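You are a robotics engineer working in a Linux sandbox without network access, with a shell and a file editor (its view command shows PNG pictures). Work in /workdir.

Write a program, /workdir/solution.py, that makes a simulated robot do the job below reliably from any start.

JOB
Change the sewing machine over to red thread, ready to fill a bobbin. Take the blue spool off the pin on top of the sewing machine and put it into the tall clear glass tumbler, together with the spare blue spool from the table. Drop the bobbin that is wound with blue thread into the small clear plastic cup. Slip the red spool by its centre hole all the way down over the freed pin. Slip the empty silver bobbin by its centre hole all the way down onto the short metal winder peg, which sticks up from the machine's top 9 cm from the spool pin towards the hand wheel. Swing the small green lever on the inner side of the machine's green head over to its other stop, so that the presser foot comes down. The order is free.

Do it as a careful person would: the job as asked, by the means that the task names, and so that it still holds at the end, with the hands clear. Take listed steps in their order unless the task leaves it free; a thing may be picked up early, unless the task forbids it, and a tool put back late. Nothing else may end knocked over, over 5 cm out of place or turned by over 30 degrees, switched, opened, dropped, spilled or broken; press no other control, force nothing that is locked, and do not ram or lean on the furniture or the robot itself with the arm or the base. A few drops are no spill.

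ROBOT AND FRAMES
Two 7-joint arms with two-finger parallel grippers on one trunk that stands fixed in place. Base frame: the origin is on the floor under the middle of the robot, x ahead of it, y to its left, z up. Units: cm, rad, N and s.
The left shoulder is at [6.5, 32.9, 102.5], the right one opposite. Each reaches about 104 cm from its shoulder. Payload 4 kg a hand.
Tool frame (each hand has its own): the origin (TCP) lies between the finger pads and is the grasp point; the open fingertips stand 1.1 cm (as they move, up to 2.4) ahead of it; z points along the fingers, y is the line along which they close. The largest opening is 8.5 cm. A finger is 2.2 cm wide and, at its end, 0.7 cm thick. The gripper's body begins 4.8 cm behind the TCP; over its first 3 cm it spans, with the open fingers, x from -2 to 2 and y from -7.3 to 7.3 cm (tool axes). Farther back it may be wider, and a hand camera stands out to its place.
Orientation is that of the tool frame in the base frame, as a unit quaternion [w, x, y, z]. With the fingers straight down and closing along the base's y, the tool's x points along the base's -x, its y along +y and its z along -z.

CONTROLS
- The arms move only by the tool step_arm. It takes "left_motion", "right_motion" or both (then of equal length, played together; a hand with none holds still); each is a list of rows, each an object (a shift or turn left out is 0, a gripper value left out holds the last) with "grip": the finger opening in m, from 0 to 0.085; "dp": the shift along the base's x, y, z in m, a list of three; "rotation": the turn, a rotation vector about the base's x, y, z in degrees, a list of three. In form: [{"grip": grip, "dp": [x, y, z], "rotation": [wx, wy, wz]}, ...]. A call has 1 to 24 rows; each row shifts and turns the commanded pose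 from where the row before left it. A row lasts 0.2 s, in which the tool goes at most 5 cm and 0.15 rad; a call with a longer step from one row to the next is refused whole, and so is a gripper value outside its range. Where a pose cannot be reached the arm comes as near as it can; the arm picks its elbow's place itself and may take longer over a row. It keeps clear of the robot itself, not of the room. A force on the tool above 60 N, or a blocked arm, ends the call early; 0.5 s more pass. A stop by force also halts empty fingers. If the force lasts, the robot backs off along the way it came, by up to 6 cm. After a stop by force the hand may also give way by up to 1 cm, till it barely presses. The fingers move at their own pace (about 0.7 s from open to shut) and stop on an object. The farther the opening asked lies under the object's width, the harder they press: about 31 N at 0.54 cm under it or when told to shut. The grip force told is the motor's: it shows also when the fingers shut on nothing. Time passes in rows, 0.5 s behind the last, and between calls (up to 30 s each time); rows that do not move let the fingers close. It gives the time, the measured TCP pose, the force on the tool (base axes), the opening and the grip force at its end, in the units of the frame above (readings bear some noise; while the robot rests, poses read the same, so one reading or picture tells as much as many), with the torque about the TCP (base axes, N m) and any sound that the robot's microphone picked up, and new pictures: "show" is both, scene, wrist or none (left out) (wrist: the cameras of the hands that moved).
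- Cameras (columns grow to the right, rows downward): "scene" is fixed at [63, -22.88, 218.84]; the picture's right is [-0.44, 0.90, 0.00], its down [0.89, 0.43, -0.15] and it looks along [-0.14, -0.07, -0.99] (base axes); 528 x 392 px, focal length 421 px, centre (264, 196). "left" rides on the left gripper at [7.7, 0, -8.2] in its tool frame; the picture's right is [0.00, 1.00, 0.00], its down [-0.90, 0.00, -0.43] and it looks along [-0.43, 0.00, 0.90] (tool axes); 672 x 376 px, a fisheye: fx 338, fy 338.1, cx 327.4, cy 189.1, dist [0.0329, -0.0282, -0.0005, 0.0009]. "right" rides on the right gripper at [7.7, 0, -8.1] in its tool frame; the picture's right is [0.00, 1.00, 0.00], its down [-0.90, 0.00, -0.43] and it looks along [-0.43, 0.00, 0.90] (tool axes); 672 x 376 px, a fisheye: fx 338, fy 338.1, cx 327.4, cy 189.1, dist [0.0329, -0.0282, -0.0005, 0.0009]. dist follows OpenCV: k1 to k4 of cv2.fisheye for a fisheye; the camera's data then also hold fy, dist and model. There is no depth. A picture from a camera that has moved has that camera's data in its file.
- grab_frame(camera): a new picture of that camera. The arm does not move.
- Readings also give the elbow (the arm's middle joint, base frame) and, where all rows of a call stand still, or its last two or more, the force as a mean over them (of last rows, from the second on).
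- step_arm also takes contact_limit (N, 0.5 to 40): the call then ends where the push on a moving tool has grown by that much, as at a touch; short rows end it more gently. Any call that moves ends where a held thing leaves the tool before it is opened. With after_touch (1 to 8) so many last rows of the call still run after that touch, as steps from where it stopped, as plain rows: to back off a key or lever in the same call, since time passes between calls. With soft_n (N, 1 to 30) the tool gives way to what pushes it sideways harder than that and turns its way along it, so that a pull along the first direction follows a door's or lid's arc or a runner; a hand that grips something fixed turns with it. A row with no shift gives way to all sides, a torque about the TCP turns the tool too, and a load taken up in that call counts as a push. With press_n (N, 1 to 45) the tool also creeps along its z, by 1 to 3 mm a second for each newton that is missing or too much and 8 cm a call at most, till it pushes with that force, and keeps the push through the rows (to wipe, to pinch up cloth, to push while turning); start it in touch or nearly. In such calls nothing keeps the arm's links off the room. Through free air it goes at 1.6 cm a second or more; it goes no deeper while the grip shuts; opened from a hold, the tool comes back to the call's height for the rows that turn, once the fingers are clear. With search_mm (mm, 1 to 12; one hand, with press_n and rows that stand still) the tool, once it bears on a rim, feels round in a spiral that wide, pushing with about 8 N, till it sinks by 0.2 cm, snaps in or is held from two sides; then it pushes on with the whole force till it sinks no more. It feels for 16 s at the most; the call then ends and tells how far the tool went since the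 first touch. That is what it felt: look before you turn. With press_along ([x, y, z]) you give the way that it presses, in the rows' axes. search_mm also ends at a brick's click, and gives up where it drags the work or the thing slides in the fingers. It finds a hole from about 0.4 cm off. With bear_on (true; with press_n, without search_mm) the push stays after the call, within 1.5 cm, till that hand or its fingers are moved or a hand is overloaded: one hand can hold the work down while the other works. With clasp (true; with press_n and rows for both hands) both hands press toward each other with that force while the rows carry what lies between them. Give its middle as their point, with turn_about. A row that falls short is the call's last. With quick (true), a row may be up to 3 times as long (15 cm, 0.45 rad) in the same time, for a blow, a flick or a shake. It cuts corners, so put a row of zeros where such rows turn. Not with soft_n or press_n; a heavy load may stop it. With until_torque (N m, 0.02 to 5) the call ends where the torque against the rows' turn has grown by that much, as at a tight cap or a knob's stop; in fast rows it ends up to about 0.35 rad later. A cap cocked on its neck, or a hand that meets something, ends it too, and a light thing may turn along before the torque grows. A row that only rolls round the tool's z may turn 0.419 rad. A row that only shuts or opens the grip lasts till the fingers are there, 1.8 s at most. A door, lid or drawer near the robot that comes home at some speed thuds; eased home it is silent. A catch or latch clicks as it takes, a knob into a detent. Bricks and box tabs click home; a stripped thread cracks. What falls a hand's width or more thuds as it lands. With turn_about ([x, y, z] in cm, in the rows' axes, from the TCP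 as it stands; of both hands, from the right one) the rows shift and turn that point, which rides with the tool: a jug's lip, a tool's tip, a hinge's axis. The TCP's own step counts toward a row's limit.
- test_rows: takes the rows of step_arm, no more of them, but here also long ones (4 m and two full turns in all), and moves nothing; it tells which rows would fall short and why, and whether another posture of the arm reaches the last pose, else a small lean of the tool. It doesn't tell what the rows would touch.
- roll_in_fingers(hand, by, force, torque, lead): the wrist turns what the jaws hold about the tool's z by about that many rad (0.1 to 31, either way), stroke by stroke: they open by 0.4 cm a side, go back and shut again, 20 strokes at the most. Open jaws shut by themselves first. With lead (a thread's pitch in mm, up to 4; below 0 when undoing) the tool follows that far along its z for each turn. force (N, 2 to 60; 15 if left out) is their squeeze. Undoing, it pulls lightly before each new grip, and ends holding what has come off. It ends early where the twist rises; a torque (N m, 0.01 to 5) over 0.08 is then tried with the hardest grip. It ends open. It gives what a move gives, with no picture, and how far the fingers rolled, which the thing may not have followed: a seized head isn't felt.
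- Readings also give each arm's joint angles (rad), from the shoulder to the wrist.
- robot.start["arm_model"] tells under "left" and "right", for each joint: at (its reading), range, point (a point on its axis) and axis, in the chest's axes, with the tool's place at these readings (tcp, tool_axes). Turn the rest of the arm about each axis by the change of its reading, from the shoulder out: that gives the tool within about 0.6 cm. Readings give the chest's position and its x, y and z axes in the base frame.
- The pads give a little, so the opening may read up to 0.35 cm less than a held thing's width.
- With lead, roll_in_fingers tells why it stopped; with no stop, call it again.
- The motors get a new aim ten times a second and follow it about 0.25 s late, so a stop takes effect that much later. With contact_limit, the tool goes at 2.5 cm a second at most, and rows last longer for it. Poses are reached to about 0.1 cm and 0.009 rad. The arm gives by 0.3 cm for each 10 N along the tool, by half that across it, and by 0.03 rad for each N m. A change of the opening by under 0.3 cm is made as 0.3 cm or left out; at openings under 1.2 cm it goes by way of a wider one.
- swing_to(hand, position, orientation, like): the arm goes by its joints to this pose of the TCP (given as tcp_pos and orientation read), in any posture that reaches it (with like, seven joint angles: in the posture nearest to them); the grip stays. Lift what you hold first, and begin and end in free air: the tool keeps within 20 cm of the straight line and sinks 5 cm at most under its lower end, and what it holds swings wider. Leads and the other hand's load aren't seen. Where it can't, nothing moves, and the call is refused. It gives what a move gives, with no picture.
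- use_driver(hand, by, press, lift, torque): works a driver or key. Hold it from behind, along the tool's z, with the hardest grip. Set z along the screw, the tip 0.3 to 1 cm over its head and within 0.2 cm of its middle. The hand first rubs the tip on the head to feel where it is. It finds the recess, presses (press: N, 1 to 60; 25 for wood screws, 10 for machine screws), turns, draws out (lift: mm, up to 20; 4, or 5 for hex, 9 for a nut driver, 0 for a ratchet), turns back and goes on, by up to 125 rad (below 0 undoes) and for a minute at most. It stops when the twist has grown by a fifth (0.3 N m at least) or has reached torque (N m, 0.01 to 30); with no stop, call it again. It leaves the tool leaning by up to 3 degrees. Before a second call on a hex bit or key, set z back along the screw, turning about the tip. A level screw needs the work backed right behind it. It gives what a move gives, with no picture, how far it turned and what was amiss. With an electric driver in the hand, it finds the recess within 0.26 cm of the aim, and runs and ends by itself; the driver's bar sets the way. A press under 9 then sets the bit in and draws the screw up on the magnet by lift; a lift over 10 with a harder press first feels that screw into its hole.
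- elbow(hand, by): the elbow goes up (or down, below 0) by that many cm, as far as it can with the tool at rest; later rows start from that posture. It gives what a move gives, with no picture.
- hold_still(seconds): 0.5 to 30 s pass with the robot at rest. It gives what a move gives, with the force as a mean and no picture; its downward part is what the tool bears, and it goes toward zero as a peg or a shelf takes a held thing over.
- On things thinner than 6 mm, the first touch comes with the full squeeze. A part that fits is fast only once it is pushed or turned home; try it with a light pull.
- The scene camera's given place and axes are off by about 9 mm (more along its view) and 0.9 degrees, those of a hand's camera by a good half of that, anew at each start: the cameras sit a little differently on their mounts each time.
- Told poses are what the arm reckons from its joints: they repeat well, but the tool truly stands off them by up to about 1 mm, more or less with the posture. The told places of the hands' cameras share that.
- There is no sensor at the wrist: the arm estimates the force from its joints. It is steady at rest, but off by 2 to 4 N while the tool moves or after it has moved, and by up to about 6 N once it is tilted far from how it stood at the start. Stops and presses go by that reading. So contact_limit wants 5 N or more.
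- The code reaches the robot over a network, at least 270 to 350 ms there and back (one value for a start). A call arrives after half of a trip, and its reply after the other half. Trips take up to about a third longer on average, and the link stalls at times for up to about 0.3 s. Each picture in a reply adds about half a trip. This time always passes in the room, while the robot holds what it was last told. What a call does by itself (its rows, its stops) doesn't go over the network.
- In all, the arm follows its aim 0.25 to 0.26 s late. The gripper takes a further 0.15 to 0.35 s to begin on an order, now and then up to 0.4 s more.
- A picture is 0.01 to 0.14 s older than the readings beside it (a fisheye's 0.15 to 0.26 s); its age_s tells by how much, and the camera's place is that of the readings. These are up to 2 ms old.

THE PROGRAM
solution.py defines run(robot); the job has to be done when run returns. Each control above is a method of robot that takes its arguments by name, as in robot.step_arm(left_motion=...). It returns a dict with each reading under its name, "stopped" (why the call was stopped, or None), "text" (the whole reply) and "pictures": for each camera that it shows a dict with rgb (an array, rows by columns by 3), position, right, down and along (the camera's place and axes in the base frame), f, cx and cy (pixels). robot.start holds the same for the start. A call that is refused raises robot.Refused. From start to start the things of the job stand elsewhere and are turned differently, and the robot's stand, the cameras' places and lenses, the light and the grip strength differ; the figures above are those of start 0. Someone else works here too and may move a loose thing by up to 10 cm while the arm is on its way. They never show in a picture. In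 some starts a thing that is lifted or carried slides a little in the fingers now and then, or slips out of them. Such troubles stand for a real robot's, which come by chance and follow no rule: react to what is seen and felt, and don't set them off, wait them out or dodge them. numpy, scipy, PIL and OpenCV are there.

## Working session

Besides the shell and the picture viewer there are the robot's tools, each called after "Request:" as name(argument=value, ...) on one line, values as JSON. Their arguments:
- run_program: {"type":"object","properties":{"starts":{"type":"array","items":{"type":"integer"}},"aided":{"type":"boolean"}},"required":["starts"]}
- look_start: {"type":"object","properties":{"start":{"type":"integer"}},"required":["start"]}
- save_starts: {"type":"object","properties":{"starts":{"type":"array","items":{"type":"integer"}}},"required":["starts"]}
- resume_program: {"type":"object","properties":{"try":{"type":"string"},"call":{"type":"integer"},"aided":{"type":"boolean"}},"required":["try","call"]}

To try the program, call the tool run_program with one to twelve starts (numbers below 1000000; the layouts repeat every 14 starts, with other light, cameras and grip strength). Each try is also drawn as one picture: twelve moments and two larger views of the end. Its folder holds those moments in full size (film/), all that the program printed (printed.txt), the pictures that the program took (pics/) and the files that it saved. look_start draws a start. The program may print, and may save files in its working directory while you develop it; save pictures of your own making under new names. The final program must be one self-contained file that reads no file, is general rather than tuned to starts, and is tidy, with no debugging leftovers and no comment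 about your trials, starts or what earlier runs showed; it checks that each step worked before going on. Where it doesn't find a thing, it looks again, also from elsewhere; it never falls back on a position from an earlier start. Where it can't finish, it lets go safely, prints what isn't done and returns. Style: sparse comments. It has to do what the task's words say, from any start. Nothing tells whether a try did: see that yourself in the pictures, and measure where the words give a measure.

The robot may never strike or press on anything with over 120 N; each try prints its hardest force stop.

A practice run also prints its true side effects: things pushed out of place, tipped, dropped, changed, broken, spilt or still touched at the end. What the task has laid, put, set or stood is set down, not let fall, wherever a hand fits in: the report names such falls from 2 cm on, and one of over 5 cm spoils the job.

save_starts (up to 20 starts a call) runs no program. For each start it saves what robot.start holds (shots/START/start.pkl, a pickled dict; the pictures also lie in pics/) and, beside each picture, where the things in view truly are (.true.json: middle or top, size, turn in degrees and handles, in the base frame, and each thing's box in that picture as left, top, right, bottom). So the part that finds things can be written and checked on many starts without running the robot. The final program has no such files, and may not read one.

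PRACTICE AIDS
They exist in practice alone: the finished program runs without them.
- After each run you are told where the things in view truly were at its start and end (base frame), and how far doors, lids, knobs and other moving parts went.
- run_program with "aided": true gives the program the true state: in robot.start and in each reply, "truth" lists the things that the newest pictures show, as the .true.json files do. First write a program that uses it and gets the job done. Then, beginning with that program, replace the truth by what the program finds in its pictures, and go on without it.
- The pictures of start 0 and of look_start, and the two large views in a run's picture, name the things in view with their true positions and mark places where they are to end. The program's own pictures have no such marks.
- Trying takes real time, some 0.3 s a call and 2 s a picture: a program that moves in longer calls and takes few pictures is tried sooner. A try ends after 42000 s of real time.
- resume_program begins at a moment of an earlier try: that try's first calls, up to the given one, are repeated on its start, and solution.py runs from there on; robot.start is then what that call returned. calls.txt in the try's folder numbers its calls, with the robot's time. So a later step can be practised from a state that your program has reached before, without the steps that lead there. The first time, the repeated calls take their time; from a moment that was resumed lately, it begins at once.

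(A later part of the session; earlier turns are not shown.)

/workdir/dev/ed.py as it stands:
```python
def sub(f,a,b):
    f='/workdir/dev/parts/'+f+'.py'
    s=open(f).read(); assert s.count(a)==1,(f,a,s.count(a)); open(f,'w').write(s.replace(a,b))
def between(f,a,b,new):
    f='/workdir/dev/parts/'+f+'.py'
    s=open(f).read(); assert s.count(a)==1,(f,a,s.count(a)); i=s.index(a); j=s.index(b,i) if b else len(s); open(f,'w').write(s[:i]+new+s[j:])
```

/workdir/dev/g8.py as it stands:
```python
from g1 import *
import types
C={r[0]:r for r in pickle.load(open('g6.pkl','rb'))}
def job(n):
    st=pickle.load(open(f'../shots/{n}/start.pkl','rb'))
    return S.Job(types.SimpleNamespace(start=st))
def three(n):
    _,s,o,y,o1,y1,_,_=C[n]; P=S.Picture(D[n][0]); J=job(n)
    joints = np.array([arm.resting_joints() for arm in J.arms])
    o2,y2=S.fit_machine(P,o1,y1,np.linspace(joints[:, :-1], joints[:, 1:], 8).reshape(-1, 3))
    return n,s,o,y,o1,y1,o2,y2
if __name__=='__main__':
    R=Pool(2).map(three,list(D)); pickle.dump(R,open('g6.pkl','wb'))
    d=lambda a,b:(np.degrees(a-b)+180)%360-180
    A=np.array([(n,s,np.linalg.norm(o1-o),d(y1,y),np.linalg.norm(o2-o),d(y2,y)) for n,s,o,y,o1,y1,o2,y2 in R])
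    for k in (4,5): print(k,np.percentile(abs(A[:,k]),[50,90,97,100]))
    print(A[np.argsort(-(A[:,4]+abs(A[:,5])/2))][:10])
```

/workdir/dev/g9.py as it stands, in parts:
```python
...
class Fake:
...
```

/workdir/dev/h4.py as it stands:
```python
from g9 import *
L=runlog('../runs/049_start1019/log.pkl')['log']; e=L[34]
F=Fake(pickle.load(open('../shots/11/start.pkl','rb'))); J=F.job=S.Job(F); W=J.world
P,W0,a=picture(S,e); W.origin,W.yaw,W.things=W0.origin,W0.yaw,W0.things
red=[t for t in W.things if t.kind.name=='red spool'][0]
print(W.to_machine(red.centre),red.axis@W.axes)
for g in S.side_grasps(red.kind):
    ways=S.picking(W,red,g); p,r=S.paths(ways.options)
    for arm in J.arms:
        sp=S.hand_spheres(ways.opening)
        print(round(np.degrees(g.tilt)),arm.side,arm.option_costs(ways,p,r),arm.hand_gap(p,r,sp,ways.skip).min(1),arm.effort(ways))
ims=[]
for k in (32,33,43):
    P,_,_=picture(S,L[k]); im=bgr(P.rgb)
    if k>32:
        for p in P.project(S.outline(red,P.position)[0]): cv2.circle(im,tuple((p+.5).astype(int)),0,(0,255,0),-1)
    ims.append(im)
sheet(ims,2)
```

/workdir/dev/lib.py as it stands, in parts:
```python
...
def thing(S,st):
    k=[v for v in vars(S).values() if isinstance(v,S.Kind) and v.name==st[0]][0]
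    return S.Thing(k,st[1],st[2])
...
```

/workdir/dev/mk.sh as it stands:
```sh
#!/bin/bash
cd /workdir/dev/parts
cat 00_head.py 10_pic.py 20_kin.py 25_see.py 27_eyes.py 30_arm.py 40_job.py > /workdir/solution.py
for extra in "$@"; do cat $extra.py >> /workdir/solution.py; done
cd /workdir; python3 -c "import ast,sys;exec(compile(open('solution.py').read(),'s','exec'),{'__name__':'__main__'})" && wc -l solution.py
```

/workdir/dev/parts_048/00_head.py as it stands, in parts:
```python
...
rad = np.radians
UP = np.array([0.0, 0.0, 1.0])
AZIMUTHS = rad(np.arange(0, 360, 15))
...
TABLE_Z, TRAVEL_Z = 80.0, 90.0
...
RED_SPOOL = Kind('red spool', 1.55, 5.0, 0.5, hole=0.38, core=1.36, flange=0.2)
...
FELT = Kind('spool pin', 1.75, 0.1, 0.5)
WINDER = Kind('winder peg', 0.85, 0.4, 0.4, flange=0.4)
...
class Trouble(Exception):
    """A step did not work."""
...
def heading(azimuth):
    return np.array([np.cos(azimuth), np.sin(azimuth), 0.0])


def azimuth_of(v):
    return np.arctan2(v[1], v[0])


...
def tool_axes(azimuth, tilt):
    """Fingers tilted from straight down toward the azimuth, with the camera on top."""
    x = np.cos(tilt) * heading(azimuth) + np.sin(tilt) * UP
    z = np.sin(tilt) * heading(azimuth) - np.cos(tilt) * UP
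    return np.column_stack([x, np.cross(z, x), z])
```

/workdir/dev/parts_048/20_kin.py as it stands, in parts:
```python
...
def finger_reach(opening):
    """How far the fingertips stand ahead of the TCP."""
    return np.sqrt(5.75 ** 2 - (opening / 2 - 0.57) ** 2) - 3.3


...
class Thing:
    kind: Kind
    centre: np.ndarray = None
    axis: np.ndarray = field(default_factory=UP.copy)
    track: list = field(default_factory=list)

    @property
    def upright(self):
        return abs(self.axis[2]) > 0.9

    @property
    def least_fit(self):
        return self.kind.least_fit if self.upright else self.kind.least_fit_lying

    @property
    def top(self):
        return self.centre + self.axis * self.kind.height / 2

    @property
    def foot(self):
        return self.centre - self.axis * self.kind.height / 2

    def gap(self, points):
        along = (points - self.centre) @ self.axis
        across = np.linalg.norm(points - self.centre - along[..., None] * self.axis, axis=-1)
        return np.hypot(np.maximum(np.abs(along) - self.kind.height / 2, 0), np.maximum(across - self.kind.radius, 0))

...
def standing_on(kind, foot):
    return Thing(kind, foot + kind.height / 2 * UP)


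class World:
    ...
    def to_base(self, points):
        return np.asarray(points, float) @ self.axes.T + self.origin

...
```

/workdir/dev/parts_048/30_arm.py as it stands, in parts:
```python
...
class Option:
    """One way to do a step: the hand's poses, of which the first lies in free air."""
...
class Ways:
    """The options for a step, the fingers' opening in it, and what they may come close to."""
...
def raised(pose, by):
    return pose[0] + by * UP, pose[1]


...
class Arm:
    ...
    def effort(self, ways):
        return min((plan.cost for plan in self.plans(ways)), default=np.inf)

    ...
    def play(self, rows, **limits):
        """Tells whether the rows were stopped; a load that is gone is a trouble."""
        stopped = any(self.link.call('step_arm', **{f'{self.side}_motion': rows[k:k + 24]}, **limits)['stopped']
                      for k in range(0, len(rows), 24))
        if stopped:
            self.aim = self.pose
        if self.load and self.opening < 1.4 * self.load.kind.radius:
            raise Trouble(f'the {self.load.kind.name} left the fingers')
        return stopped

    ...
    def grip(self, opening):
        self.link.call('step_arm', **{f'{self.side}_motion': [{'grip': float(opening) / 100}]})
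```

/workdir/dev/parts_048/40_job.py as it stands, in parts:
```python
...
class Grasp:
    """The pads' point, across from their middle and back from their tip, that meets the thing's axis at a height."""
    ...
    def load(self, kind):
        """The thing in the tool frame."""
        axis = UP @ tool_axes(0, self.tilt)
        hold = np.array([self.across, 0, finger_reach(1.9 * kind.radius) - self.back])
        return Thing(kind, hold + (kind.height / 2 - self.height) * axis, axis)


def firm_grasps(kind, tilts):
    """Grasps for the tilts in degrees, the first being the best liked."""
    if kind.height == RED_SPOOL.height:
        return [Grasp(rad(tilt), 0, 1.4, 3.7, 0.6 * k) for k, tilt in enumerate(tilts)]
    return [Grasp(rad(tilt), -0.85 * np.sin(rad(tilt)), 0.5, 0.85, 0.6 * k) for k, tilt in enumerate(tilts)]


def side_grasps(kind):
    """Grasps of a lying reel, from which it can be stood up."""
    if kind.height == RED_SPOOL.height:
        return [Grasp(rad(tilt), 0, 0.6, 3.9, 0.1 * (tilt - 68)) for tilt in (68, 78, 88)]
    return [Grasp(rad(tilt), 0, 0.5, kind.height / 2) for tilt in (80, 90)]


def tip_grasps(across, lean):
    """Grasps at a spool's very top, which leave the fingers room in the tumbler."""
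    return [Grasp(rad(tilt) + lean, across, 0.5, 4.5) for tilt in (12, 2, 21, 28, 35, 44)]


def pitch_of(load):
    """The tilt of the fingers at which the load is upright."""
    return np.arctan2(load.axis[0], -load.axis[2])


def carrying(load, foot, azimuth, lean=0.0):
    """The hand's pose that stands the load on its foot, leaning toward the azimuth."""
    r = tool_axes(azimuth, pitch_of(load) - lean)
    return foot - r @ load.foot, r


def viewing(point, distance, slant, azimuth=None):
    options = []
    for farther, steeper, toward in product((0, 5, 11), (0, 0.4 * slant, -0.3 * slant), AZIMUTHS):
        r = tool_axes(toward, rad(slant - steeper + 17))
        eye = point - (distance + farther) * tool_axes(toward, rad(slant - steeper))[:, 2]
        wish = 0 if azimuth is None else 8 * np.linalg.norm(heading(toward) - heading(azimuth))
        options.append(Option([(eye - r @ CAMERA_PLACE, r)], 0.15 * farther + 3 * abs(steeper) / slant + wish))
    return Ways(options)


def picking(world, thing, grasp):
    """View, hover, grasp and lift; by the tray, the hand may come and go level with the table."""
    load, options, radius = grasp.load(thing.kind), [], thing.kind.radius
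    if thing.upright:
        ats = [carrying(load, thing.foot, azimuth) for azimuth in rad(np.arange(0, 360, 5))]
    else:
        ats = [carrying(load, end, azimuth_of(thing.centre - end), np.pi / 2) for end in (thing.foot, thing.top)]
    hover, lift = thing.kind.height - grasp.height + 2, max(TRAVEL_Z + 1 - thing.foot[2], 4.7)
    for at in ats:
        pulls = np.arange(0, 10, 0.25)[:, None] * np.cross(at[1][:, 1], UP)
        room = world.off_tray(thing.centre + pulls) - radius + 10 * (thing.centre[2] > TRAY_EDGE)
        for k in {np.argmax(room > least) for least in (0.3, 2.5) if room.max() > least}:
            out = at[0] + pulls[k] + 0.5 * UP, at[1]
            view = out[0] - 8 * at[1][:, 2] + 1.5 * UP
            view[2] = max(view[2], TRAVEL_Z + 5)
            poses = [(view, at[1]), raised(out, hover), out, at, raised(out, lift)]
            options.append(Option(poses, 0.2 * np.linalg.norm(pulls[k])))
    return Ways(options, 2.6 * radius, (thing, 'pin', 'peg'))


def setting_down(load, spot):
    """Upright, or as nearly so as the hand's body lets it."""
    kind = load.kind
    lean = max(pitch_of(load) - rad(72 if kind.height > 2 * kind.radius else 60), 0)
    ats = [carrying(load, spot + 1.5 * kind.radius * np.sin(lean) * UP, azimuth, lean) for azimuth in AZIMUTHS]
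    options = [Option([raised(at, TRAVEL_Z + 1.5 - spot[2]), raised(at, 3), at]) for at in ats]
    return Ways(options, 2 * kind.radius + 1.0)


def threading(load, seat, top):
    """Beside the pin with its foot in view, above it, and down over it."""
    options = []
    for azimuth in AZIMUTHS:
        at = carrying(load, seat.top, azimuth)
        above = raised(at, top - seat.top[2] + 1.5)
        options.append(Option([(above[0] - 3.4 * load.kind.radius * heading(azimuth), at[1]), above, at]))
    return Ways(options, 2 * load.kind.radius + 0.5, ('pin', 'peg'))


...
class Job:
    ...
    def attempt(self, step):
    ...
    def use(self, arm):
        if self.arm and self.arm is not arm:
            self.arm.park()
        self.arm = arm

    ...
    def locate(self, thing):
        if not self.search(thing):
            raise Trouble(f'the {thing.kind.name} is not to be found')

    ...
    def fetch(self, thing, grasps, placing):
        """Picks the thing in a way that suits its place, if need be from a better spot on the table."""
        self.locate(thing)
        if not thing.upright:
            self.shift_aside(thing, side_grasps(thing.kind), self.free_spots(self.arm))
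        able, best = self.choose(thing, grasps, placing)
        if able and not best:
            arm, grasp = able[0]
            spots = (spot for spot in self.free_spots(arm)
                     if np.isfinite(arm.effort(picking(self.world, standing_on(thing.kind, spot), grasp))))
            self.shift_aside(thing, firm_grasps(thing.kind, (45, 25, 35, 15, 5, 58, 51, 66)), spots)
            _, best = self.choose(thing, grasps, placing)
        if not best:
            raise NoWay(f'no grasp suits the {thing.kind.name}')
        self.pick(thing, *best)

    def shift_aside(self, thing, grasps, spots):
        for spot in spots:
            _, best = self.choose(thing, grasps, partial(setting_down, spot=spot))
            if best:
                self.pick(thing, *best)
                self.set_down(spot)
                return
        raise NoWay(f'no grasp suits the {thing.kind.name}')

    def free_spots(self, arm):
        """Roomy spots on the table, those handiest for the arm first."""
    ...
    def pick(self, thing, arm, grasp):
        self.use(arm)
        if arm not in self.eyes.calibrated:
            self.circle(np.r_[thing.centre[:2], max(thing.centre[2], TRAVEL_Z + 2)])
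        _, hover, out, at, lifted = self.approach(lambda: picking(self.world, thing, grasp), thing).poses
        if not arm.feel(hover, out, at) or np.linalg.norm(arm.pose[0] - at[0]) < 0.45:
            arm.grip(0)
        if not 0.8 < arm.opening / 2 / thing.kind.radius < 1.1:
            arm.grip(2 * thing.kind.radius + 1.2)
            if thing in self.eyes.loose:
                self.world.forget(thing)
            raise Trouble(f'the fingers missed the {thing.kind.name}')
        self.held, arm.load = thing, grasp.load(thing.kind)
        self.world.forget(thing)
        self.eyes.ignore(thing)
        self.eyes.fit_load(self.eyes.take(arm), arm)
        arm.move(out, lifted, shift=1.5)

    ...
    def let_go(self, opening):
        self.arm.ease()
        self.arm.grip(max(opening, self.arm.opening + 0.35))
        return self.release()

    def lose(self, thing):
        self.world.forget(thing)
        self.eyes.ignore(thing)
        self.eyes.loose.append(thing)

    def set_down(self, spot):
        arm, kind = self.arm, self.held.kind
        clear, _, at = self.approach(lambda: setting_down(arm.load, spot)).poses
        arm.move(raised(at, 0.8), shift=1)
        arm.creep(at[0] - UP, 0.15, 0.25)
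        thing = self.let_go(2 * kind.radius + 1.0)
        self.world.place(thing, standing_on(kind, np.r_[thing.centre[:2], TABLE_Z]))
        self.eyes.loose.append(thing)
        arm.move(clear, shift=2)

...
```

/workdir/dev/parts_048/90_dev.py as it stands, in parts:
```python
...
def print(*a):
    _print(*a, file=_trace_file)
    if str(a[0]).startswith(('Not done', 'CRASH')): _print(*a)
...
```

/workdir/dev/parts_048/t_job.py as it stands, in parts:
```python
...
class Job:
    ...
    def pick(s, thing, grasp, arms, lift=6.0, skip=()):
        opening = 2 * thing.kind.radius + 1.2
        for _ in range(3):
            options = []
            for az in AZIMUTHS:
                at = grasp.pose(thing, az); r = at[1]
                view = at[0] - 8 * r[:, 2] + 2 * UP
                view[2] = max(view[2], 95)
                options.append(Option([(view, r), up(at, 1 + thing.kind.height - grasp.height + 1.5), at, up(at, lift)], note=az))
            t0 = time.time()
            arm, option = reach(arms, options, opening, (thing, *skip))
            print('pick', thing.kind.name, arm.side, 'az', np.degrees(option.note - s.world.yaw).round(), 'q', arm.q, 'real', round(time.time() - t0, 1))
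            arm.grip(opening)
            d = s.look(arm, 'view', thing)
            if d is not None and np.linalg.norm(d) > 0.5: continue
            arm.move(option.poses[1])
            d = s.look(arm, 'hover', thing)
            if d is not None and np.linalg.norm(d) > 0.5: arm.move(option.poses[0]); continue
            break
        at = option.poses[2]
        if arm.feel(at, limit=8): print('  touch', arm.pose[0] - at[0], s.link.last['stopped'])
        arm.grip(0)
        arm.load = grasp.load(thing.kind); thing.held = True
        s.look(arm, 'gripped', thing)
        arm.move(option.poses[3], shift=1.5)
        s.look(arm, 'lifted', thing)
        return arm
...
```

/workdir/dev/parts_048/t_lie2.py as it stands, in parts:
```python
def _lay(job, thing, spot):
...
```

```bash
cd /workdir/dev; python3 - <<'EOF'
from ed import *
between('40_job','def side_grasps(kind):','def tip_grasps','''def side_grasps(kind):
    """Grasps of a lying reel; all but the slanted ones let it be stood up."""
    slanted = [Grasp(rad(90 + slant), -0.85 * np.sin(rad(slant)), 0.5, kind.height / 2, 20) for slant in (25, 45)]
    if kind.height == RED_SPOOL.height:
        return [Grasp(rad(tilt), 0, 0.6, 3.9, 0.1 * (tilt - 68)) for tilt in (68, 78, 88)] + slanted
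    return [Grasp(rad(tilt), 0, 0.5, kind.height / 2) for tilt in (80, 90)] + slanted


''')
sub('40_job','''    """Upright, or as nearly so as the hand's body lets it."""
    kind = load.kind
    lean = max(pitch_of(load) - rad(72 if kind.height > 2 * kind.radius else 60), 0)
''','''    """As nearly upright as the hand's body lets it, or on its side from a slanted grasp."""
    kind, pitch = load.kind, pitch_of(load)
    lean = np.pi / 2 if pitch > rad(102) else max(pitch - rad(72 if kind.height > 2 * kind.radius else 60), 0)
''')
sub('40_job','''        if not thing.upright:
            self.shift_aside(thing, side_grasps(thing.kind), self.free_spots(self.arm))
''','''        if not thing.upright:
            self.stand_up(thing)
''')
sub('40_job','''    def shift_aside(self, thing, grasps, spots):''','''    def stand_up(self, thing):
        for _ in range(2):
            self.shift_aside(thing, side_grasps(thing.kind), self.free_spots(self.arm))
            if thing.upright:
                return
        raise Trouble(f'the {thing.kind.name} could not be stood up')

    def shift_aside(self, thing, grasps, spots):''')
sub('40_job','''        self.world.place(thing, standing_on(kind, np.r_[thing.centre[:2], TABLE_Z]))
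''','''        stands = thing.axis[2] > 0.5
        self.world.place(thing, standing_on(kind, np.r_[thing.centre[:2], TABLE_Z]) if stands else thing)
''')
EOF
cat > h5.py <<'EOF'
from g9 import *
def five(n):
    _,s,o,y,*_=C[n]; F=Fake(pickle.load(open(f'../shots/{n}/start.pkl','rb'))); J=F.job=S.Job(F); W=J.world; W.origin,W.yaw=o,y; out=''
    for kind,place in ((S.RED_SPOOL,[3,3,109]),(S.EMPTY_BOBBIN,[4,3,109]),(S.RED_SPOOL,[16,14,87.5]),(S.RED_SPOOL,[0,14.5,80])):
        for a in (0,45,90,135):
            t=S.Thing(kind,W.to_base(place)+0.87*kind.radius*S.UP,S.heading(y+np.radians(a))); W.things=[t]
            ok=[g for g in S.side_grasps(kind) if any(np.isfinite(arm.effort(S.picking(W,t,g))) for arm in J.arms)]
            out+='.' if not ok else 'o' if ok[0].cost<10 else 's'
        out+=' '
    return n,out
if __name__=='__main__':
    for r in Pool(2).map(five,range(14)): print(r)
EOF
python3 h5.py; python3 h4.py | tail -4
```

```text
(0, 'oooo ooso ..oo .ooo ')
(1, 's.ss s.ss ..so .ooo ')
(2, '.soo ssss .ooo .ooo ')
(3, 'oooo ssoo .ooo .ooo ')
(4, 'oooo oooo .ooo .ooo ')
(5, '..so ..ss ..oo .ooo ')
(6, '..s. ..s. .ooo .ooo ')
(7, '.ooo ssoo .ooo .ooo ')
(8, 'sooo ssoo .ooo .ooo ')
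(9, 'ooso osso ..oo .ooo ')
(10, 's..s s..s ..oo .ooo ')
(11, 's.ss s.ss .soo .ooo ')
(12, 'oooo oooo .ooo .ooo ')
(13, '...s ...s ..ss ..oo ')
115 left [0.   0.29] [0.73 0.73] inf
115 right [0.   0.29] [0.73 0.73] inf
135 left [ inf 0.73] [-3.7  0.8] 3.647668088189815
135 right [ inf 0.73] [-3.7  0.8] 4.229273368833468
```

```bash
cd /workdir/dev; python3 - <<'EOF'
from ed import *
sub('20_kin','''    def gap(self, points):
        along =''','''    @property
    def grip_width(self):
        """Of a thing given in the tool frame, the width between the fingers."""
        return self.kind.height if abs(self.axis[1]) > 0.5 else 2 * self.kind.radius

    def gap(self, points):
        along =''')
sub('30_arm','self.opening < 1.4 * self.load.kind.radius','self.opening < 0.7 * self.load.grip_width')
sub('40_job','''def firm_grasps(kind, tilts):''','''class EndGrasp(Grasp):
    """A grasp of a lying reel by its two ends."""

    def load(self, kind):
        return Thing(kind, np.array([self.across, 0, finger_reach(kind.height) - self.back]), np.eye(3)[1])


def firm_grasps(kind, tilts):''')
sub('40_job','''    slanted = [Grasp(rad(90 + slant), -0.85 * np.sin(rad(slant)), 0.5, kind.height / 2, 20) for slant in (25, 45)]
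''','''    slanted = [grasp(np.pi / 2 + slant, -0.85 * np.sin(slant), 0.5, kind.height / 2, 20)
               for grasp, slant in product((Grasp, EndGrasp), rad([25, 45, 62]))]
''')
sub('40_job','''def viewing(point''','''def carrying_level(load, centre, azimuth, tilt):
    """The hand's pose that holds a lying load's middle at a place."""
    r = tool_axes(azimuth, tilt)
    return centre - r @ load.centre, r


def viewing(point''')
sub('40_job','''        ats = [carrying(load, end, azimuth_of(thing.centre - end), np.pi / 2) for end in (thing.foot, thing.top)]
''','''        azimuths = azimuth_of(thing.axis) + rad([90, 270] if isinstance(grasp, EndGrasp) else [0, 180])
        ats = [carrying_level(load, thing.centre, azimuth, grasp.tilt - np.pi / 2) for azimuth in azimuths]
''')
sub('40_job',"Ways(options, 2.6 * radius, (thing","Ways(options, max(1.3 * load.grip_width, 2.7), (thing")
between('40_job','def setting_down(load, spot):','def threading','''def setting_down(load, spot):
    """As nearly upright as the hand's body lets it, or on its side from a slanted grasp."""
    kind, pitch = load.kind, rad(120) if load.grip_width == load.kind.height else pitch_of(load)
    if pitch > rad(102):
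        ats = [carrying_level(load, spot + kind.radius * UP, azimuth, pitch - np.pi / 2) for azimuth in AZIMUTHS]
    else:
        lean = max(pitch - rad(72 if kind.height > 2 * kind.radius else 60), 0)
        ats = [carrying(load, spot + 1.5 * kind.radius * np.sin(lean) * UP, azimuth, lean) for azimuth in AZIMUTHS]
    options = [Option([raised(at, TRAVEL_Z + 1.5 - spot[2]), raised(at, 3), at]) for at in ats]
    return Ways(options, load.grip_width + 1.0)


''')
sub('40_job','''        if not 0.8 < arm.opening / 2 / thing.kind.radius < 1.1:
            arm.grip(2 * thing.kind.radius + 1.2)
''','''        load = grasp.load(thing.kind)
        if not 0.8 < arm.opening / load.grip_width < 1.1:
            arm.grip(load.grip_width + 1.2)
''')
sub('40_job','self.held, arm.load = thing, grasp.load(thing.kind)','self.held, arm.load = thing, load')
sub('40_job','thing = self.let_go(2 * kind.radius + 1.0)','thing = self.let_go(arm.load.grip_width + 1.0)')
EOF
python3 h5.py; cat parts/t_lie2.py; grep -n " 254\.\| 257\." ../runs/049_start1019/calls.txt
```

```text
(0, 'oooo ooso s.oo sooo ')
(1, 'ssss ssss s.so sooo ')
(2, 'ssoo ssss sooo sooo ')
(3, 'oooo ssoo sooo sooo ')
(4, 'oooo oooo sooo sooo ')
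(5, 'ssso ssss s.oo sooo ')
(6, 'ssss ssss sooo sooo ')
(7, 'sooo ssoo sooo .ooo ')
(8, 'sooo ssoo sooo .ooo ')
(9, 'ooso osso s.oo sooo ')
(10, 'ssss ssss s.oo sooo ')
(11, 'ssss ssss ssoo sooo ')
(12, 'oooo oooo sooo sooo ')
(13, 'ssss ssss s.ss ssoo ')

def _lay(job, thing, spot):
    big = thing.kind.radius > 1.2
    g = Grasp(rad(-15), 0, 1.4, 3.0) if big else Grasp(rad(-35), 0.5, 0.5, 0.85)
    load = g.load(thing.kind)
    def ways(load):
        ats = [carrying(load, spot + 1.62 * UP, az, rad(-90)) for az in AZIMUTHS]
        rng = np.random.default_rng(int(abs(spot[0]) * 100))
        return Ways([Option([raised(at, 11), raised(at, 3), at], 6 * rng.random()) for at in ats], 2 * thing.kind.radius + 1)
    job.fetch(thing, [g], ways)
    arm = job.arm
    o = arm.reach(ways(arm.load))
    arm.move(*o.poses[1:], shift=2)
    job.let_go(2 * thing.kind.radius + 1)
    arm.move(o.poses[0], shift=2)
    job.world.place(thing, standing_on(thing.kind, spot))
    return spot

def _work(self):
    self.attempt(self.survey)
    spot = self.free_spots(self.arm)[0]
    self.attempt(lambda: _lay(self, self.empty, spot))
    self.lose(self.empty)
    ok = any(self.attempt(self.mount_bobbin) for _ in range(3))
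    self.attempt(lambda: self.use(None))
    return [] if ok else ['bobbin']
Job.work = _work
143:143 254.8 s step_arm
145:145 257.7 s step_arm
```

```bash
cd /workdir/dev; python3 - <<'EOF'
s=open('parts/t_lie2.py').read(); s=s[:s.index('def _work')]
open('parts/t_res.py','w').write(s+'''
def _work(self):
    L = pickle.load(open('/workdir/runs/049_start1019/log.pkl', 'rb'))['log']; e = L[33]
    st = pickle.load(open('/workdir/shots/11/start.pkl', 'rb'))
    W, eyes = self.world, self.eyes
    arm = self.arm = self.arms[0]
    last, self.link.last = self.link.last, st
    arm.rest, arm.rest_pose = arm.q, arm.pose
    self.link.last = last
    W.origin, W.yaw, eyes.mounts = e['origin'], e['yaw'], e['mounts']; eyes.calibrated.add(arm)
    Eyes_cal = eyes.calibrate
    def cal():
        eyes.tracks = []; Eyes_cal()
    eyes.calibrate = cal
    T = {t[0]: t for t in e['things']}
    for t in (self.tumbler, self.cup, self.wound, self.empty):
        W.place(t, Thing(t.kind, *T[t.kind.name][1:])); eyes.loose.append(t)
    self.pin, self.peg = Thing(FELT, T['spool pin'][1]), Thing(WINDER, T['winder peg'][1])
    self.used.centre = self.tumbler.centre; self.red.centre = self.pin.centre + 6 * UP; self.lose(self.red)
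    def by_ends(t):
        self.locate(t)
        self.shift_aside(t, [g for g in side_grasps(t.kind) if isinstance(g, EndGrasp)][1:], self.free_spots(arm))
    def off_top():
        self.locate(self.red); self.shift_aside(self.red, side_grasps(RED_SPOOL), self.free_spots(arm))
    self.attempt(off_top)
    self.attempt(lambda: by_ends(self.red))
    a = any(self.attempt(self.mount_spool) for _ in range(2))
    self.attempt(lambda: _lay(self, self.empty, self.free_spots(self.arm)[0]))
    self.lose(self.empty)
    self.attempt(lambda: by_ends(self.empty))
    b = any(self.attempt(self.mount_bobbin) for _ in range(2))
    self.attempt(lambda: self.use(None))
    return [] if a and b else [str((a, b))]
Job.work = _work
_run = run
def run(robot):
    if 'arm_model' not in robot.start: robot.start['arm_model'] = pickle.load(open('/workdir/shots/11/start.pkl', 'rb'))['arm_model']
    _run(robot)
''')
EOF
./mk.sh 90_dev t_res
```

```text
2069 solution.py
```

Request:
resume_program(try="049_start1019", call=145)

```text
start 1019: the program ran to its end; ended at 711 s after 249 calls; force stops 0; side effects: none; picture: runs/050_start1019/film.png
truly, at the start (base frame, cm): thread spool middle [73.5, -14.1, 111.5], turned 135.0 degrees; tumbler middle [71.7, 33.9, 84.6], turned -149.0 degrees; thread spool middle [73.6, 21.6, 82.5], turned -148.0 degrees; bobbin middle [81.5, 25.7, 80.6], turned -144.0 degrees; dosing cup middle [85.8, 33.9, 82.6], turned -71.0 degrees; thread spool middle [48.3, 8.8, 82.5], turned -40.0 degrees; spool pin top [73.5, -14.1, 109.1], turned -135.0 degrees; bobbin middle [58.8, 10.7, 80.6], turned 119.0 degrees; bobbin winder top [66.1, -18.7, 109.4], turned -135.0 degrees; presser foot lever middle [76.9, 0.4, 97.7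], turned to 50.0 degrees (shut 0.0, open 50.0); sewing machine hand wheel middle [59.8, -25.1, 102.5], turned to -0.0 degrees (shut 0.0, open 360.0); bobbin winder spindle middle [66.1, -18.7, 109.7], turned to 0.0 degrees (shut 0.0, open 360.0); bobbin winder slider middle [66.4, -14.4, 109.8], slid to 0.0 (shut 0.0, open 2.0); sewing machine speed dial middle [59.6, -13.7, 99.0], turned to 55.0 degrees (shut 0.0, open 110.0); sewing machine power switch middle [57.6, -15.8, 90.5], turned to -0.0 degrees (shut 0.0, open 50.0); sewing machine plug middle [76.9, -48.6, 100.0], turned -135.0 degrees
truly, at the end (base frame, cm): thread spool middle [72.8, 34.9, 83.7], turned -139.0 degrees; tumbler middle [71.7, 33.9, 84.6], turned -149.0 degrees; thread spool middle [70.6, 32.7, 83.7], turned -137.0 degrees; bobbin middle [81.5, 25.7, 80.6], turned -144.0 degrees; dosing cup middle [85.8, 33.9, 82.6], turned -71.0 degrees; thread spool middle [73.5, -14.2, 111.5], turned 113.0 degrees; spool pin top [73.5, -14.1, 109.1], turned -135.0 degrees; bobbin middle [66.1, -18.7, 110.0], turned 90.0 degrees; bobbin winder top [66.1, -18.7, 109.4], turned -136.0 degrees; presser foot lever middle [76.9, 0.4, 97.7], turned to 49.4 degrees (shut 0.0, open 50.0); sewing machine hand wheel middle [59.8, -25.1, 102.5], turned to 0.0 degrees (shut 0.0, open 360.0); bobbin winder spindle middle [66.1, -18.7, 109.7], turned to -0.5 degrees (shut 0.0, open 360.0); bobbin winder slider middle [66.4, -14.4, 109.8], slid to 0.0 (shut 0.0, open 2.0); sewing machine speed dial middle [59.6, -13.7, 99.0], turned to 55.0 degrees (shut 0.0, open 110.0); sewing machine power switch middle [57.6, -15.8, 90.5], turned to -0.0 degrees (shut 0.0, open 50.0); sewing machine plug middle [76.9, -48.6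, 100.0], turned -135.0 degrees
truly, parts that move: presser foot lever turns from 0 (shut) to 50 (open) degrees: 50 at the start, 49.4 to 50 on the way, 49.4 at the end; sewing machine hand wheel turns from 0 (shut) to 360 (open) degrees: -0 at the start, -0 to -0 on the way, 0 at the end; bobbin winder spindle turns from 0 (shut) to 360 (open) degrees: 0 at the start, -2.3 to 1.3 on the way, -0.5 at the end; bobbin winder slider slides from 0 (shut) to 20 (open) mm: 0 at the start, 0 to 0 on the way, 0 at the end; sewing machine speed dial turns from 0 (shut) to 110 (open) degrees: 55 at the start, 55 to 55 on the way, 55 at the end; sewing machine power switch turns from 0 (shut) to 50 (open) degrees: -0 at the start, -0 to -0 on the way, -0 at the end; sewing machine run button slides from 0 (shut) to 3 (open) mm: -0 at the start, -0 to -0 on the way, -0 at the end; bobbin cover slides from 0 (shut) to 36 (open) mm: 0 at the start, 0 to 0 on the way, 0 at the end
```

```bash
cd /workdir/dev; grep -v "push\| tap \|reach \|choose" ../runs/050_start1019/trace.txt | cut -c1-135 | head -110
```

```text
lose red spool t 257.7
  [0] t261 locate.search.view l cpu2.7: red_spool yaw 0.0
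shift_aside red spool   t 261.4
pick red spool left tilt135 t 261.4
  [1] t270 shift_aside.pick.approach l cpu0.6: red_spool yaw 0.0
  [2] t274 shift_aside.pick.approach l cpu0.6: red_spool yaw 0.0
    feel False left [-0.01 -0.02 -0.04] cpu0.0
    load[3] [-0.36 -0.02  1.35] pitch 135.9 change [ 0.25 -0.02 -0.53] 0.9 op 3.07
set_down [-6. 30. 80.] t 284.1
    load[4] [-0.73  0.07  1.95] pitch 136.5 change [-0.38  0.09  0.6 ] 0.6 op 3.04
  [4] t297 shift_aside.set_down.approach l cpu0.5:  yaw 0.0
    load[5] [-0.73  0.05  1.95] pitch 136.5 change [ 0.   -0.02 -0.  ] 0.0 op 3.04
  [5] t301 shift_aside.set_down.approach l cpu0.6:  yaw 0.0
    creep True left [0.02 0.02 0.71] lag [0.01 0.02 0.26] F [-0.9  1.2  6.4] cpu0.0
    let_go (array([48.08,  5.39, 81.26]), 4.16) cpu0.0
shift_aside red spool   t 315.9
pick red spool left tilt135 t 315.9
  [6] t329 shift_aside.pick.approach l cpu0.7: empty_bobbin red_spool yaw 0.0
  [7] t334 shift_aside.pick.approach l cpu0.8: empty_bobbin red_spool yaw 0.0
    feel False left [-0.02  0.04 -0.02] cpu0.0
    load[8] [-0.6  -0.    1.62] pitch -88.9 change [ 0. -0. -0.] -268.9 op 5.02
set_down [18. 32. 80.] t 345.0
    load[9] [-0.6  -0.01  1.62] pitch 176.1 change [-0.   -0.01  0.  ] 265.1 op 5.02
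  [9] t350 shift_aside.set_down.approach l cpu0.5: tumbler blue_bobbin yaw 0.0
    load[10] [-0.6  -0.06  1.62] pitch -57.7 change [ 0.   -0.04 -0.  ] -233.8 op 5.02
  [10] t354 shift_aside.set_down.approach l cpu0.5:  yaw 0.0
    creep True left [0.   0.04 0.9 ] lag [0.   0.04 0.22] F [-1.6  2.   5.6] cpu0.0
    let_go (array([62.36, 23.45, 81.46]), 6.04) cpu0.0
mount_spool t 368.0
shift_aside red spool   t 368.0
pick red spool left tilt68 t 368.0
  [11] t378 shift_aside.pick.approach l cpu0.3: tumbler cup blue_bobbin empty_bobbin red_spool yaw 0.0
  [12] t382 shift_aside.pick.approach l cpu0.8: blue_bobbin red_spool yaw 0.0
    feel False left [-0.02 -0.05 -0.04] cpu0.0
    load[13] [-1.31  0.02  2.28] pitch 68.0 change [-0.01  0.02 -0.02] 0.0 op 3.07
set_down [-6. 30. 80.] t 392.8
    load[14] [-1.34  0.01  2.2 ] pitch 68.0 change [-0.03 -0.01 -0.09] 0.0 op 3.07
  [14] t405 shift_aside.set_down.approach l cpu0.4: tumbler empty_bobbin yaw 0.0
    load[15] [-1.35  0.02  2.17] pitch 68.0 change [-0.01  0.01 -0.02] 0.0 op 3.07
  [15] t409 shift_aside.set_down.approach l cpu0.3: tumbler blue_bobbin empty_bobbin yaw 0.0
    creep True left [ 0.01 -0.04  1.13] lag [ 0.01 -0.04  0.23] F [-3.1  2.3  5.8] cpu0.0
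    let_go (array([48.07,  2.81, 80.13]), 4.16) cpu0.0
pick red spool left tilt45 t 421.2
  [16] t426 fetch.pick.approach l cpu0.5: empty_bobbin red_spool yaw 0.0
  [17] t430 fetch.pick.approach l cpu0.5: empty_bobbin red_spool yaw 0.0
    feel False left [-0.01  0.   -0.02] cpu0.0
    load[18] [-0.86  0.02  1.81] pitch 45.0 change [-0.01  0.02 -0.01] 0.0 op 3.04
   STOPPED stopped (left hand): the held thing left the tool; the commanded pose is now the measured one t 444.9
   SOUND heard: thud t 444.9
Trouble: the left hand did not arrive: stopped (left hand): the held thing left the tool; the commanded pose is now the measured one
recover t 444.9
lose red spool t 444.9
mount_spool t 448.1
  [19] t452 locate.search.view l cpu0.6: empty_bobbin red_spool yaw 0.0
pick red spool left tilt45 t 451.7
  [20] t458 fetch.pick.approach l cpu0.5: empty_bobbin red_spool yaw 0.0
  [21] t462 fetch.pick.approach l cpu0.5: empty_bobbin red_spool yaw 0.0
    feel False left [ 0.04  0.05 -0.13] cpu0.0
    load[22] [-0.67  0.    1.55] pitch 45.0 change [ 0.18  0.   -0.28] 0.0 op 3.07
    load[23] [-0.64  0.03  1.58] pitch 45.0 change [0.03 0.03 0.03] 0.0 op 3.07
  [23] t483 mount_spool.thread.approach l cpu0.5: spool_pin yaw 0.0
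    load[24] [-0.64  0.04  1.58] pitch 45.0 change [0.01 0.01 0.01] 0.0 op 3.07
  [24] t488 mount_spool.thread.approach l cpu0.4:  yaw 0.0
find_hole [ -0.1    0.7  117.57]  t 490.5
    creep True left [-0.02  0.01  1.09] lag [-0.02  0.01  0.36] F [-1.3  1.2  5.9] cpu0.0
    creep True left [-0.06 -0.04  4.1 ] lag [-0.06 -0.04  0.65] F [-2.5  2.9  7.9] cpu0.0
    load[25] [-0.65  0.02  1.57] pitch 45.0 change [-0.01 -0.02 -0.01] 0.0 op 3.07
    let_go (array([ 73.42, -14.07, 109.19]), 3.63) cpu0.0
  [26] t546 thread.verify.view l cpu0.4:  yaw 0.0
    is_seated True cpu0.0
    verify True cpu0.6
pick empty bobbin left tilt-35 t 546.3
  [27] t556 fetch.pick.approach l cpu0.5: empty_bobbin yaw 0.0
  [28] t560 fetch.pick.approach l cpu0.4: empty_bobbin yaw 0.0
    feel False left [ 0.02 -0.03  0.01] cpu0.0
    load[29] [0.5  0.01 2.27] pitch -35.0 change [-0.16  0.01  0.11] 0.0 op 2.08
    let_go (array([48.07,  2.84, 81.63]), 3.14) cpu0.0
lose empty bobbin t 583.1
  [30] t586 locate.search.view l cpu2.8:  yaw 0.0
  [31] t597 locate.search.view l cpu0.5: empty_bobbin yaw 0.0
shift_aside empty bobbin   t 597.0
Trouble: no grasp suits the empty bobbin
recover t 597.0
mount_bobbin t 604.0
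pick empty bobbin left tilt45 t 604.0
  [32] t609 fetch.pick.approach l cpu0.5: empty_bobbin yaw 0.0
  [33] t613 fetch.pick.approach l cpu0.5: empty_bobbin yaw 0.0
    feel False left [ 0.04 -0.03 -0.08] cpu0.0
    load[34] [-0.85  0.02  2.07] pitch 45.0 change [-0.06  0.02 -0.06] 0.0 op 1.85
    load[35] [-0.87  0.04  2.06] pitch 45.0 change [-0.01  0.01 -0.01] 0.0 op 1.85
  [35] t629 mount_bobbin.thread.approach l cpu0.5: winder_peg yaw 0.0
    load[36] [-0.88  0.02  2.05] pitch 45.0 change [-0.01 -0.02 -0.01] -0.0 op 1.85
  [36] t633 mount_bobbin.thread.approach l cpu0.4:  yaw 0.0
find_hole [ -8.66   2.87 113.89]  t 635.1
    creep True left [-0.01 -0.02  0.9 ] lag [-0.01 -0.01  0.32] F [-0.6  2.3  5.9] cpu0.0
    creep True left [-0.06  0.01  5.48] lag [-0.06  0.01  0.89] F [-3.   2.8 10.9] cpu0.0
    load[37] [-0.86  0.05  2.07] pitch 45.0 change [0.02 0.04 0.02] 0.0 op 1.82
    creep True left [-0.09  0.03  4.03] lag [-0.09  0.03  1.73] F [-1.9  2.  19.8] cpu0.0
    load[38] [-0.86  0.04  2.07] pitch 45.0 change [ 0.   -0.02 -0.  ] 0.0 op 1.82
    let_go (array([ 66.15, -18.59, 109.41]), 2.61) cpu0.0
  [39] t694 thread.verify.view l cpu0.4:  yaw 0.0
    is_seated True cpu0.0
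    verify True cpu0.6
    park left cpu0.1
mounts [[-0.18 -0.13 -1.06 -1.34 -0.35 -0.7 ]
 [-0.28 -0.21  1.58 -0.18 -0.3   0.09]] end t 710.8
```

```bash
cd /workdir/dev; ./mk.sh; cp ../solution.py sol_050.py; cp -r parts parts_050; awk 'length>120' ../solution.py; ./mk.sh 90_dev
```

```text
1904 solution.py
2013 solution.py
```

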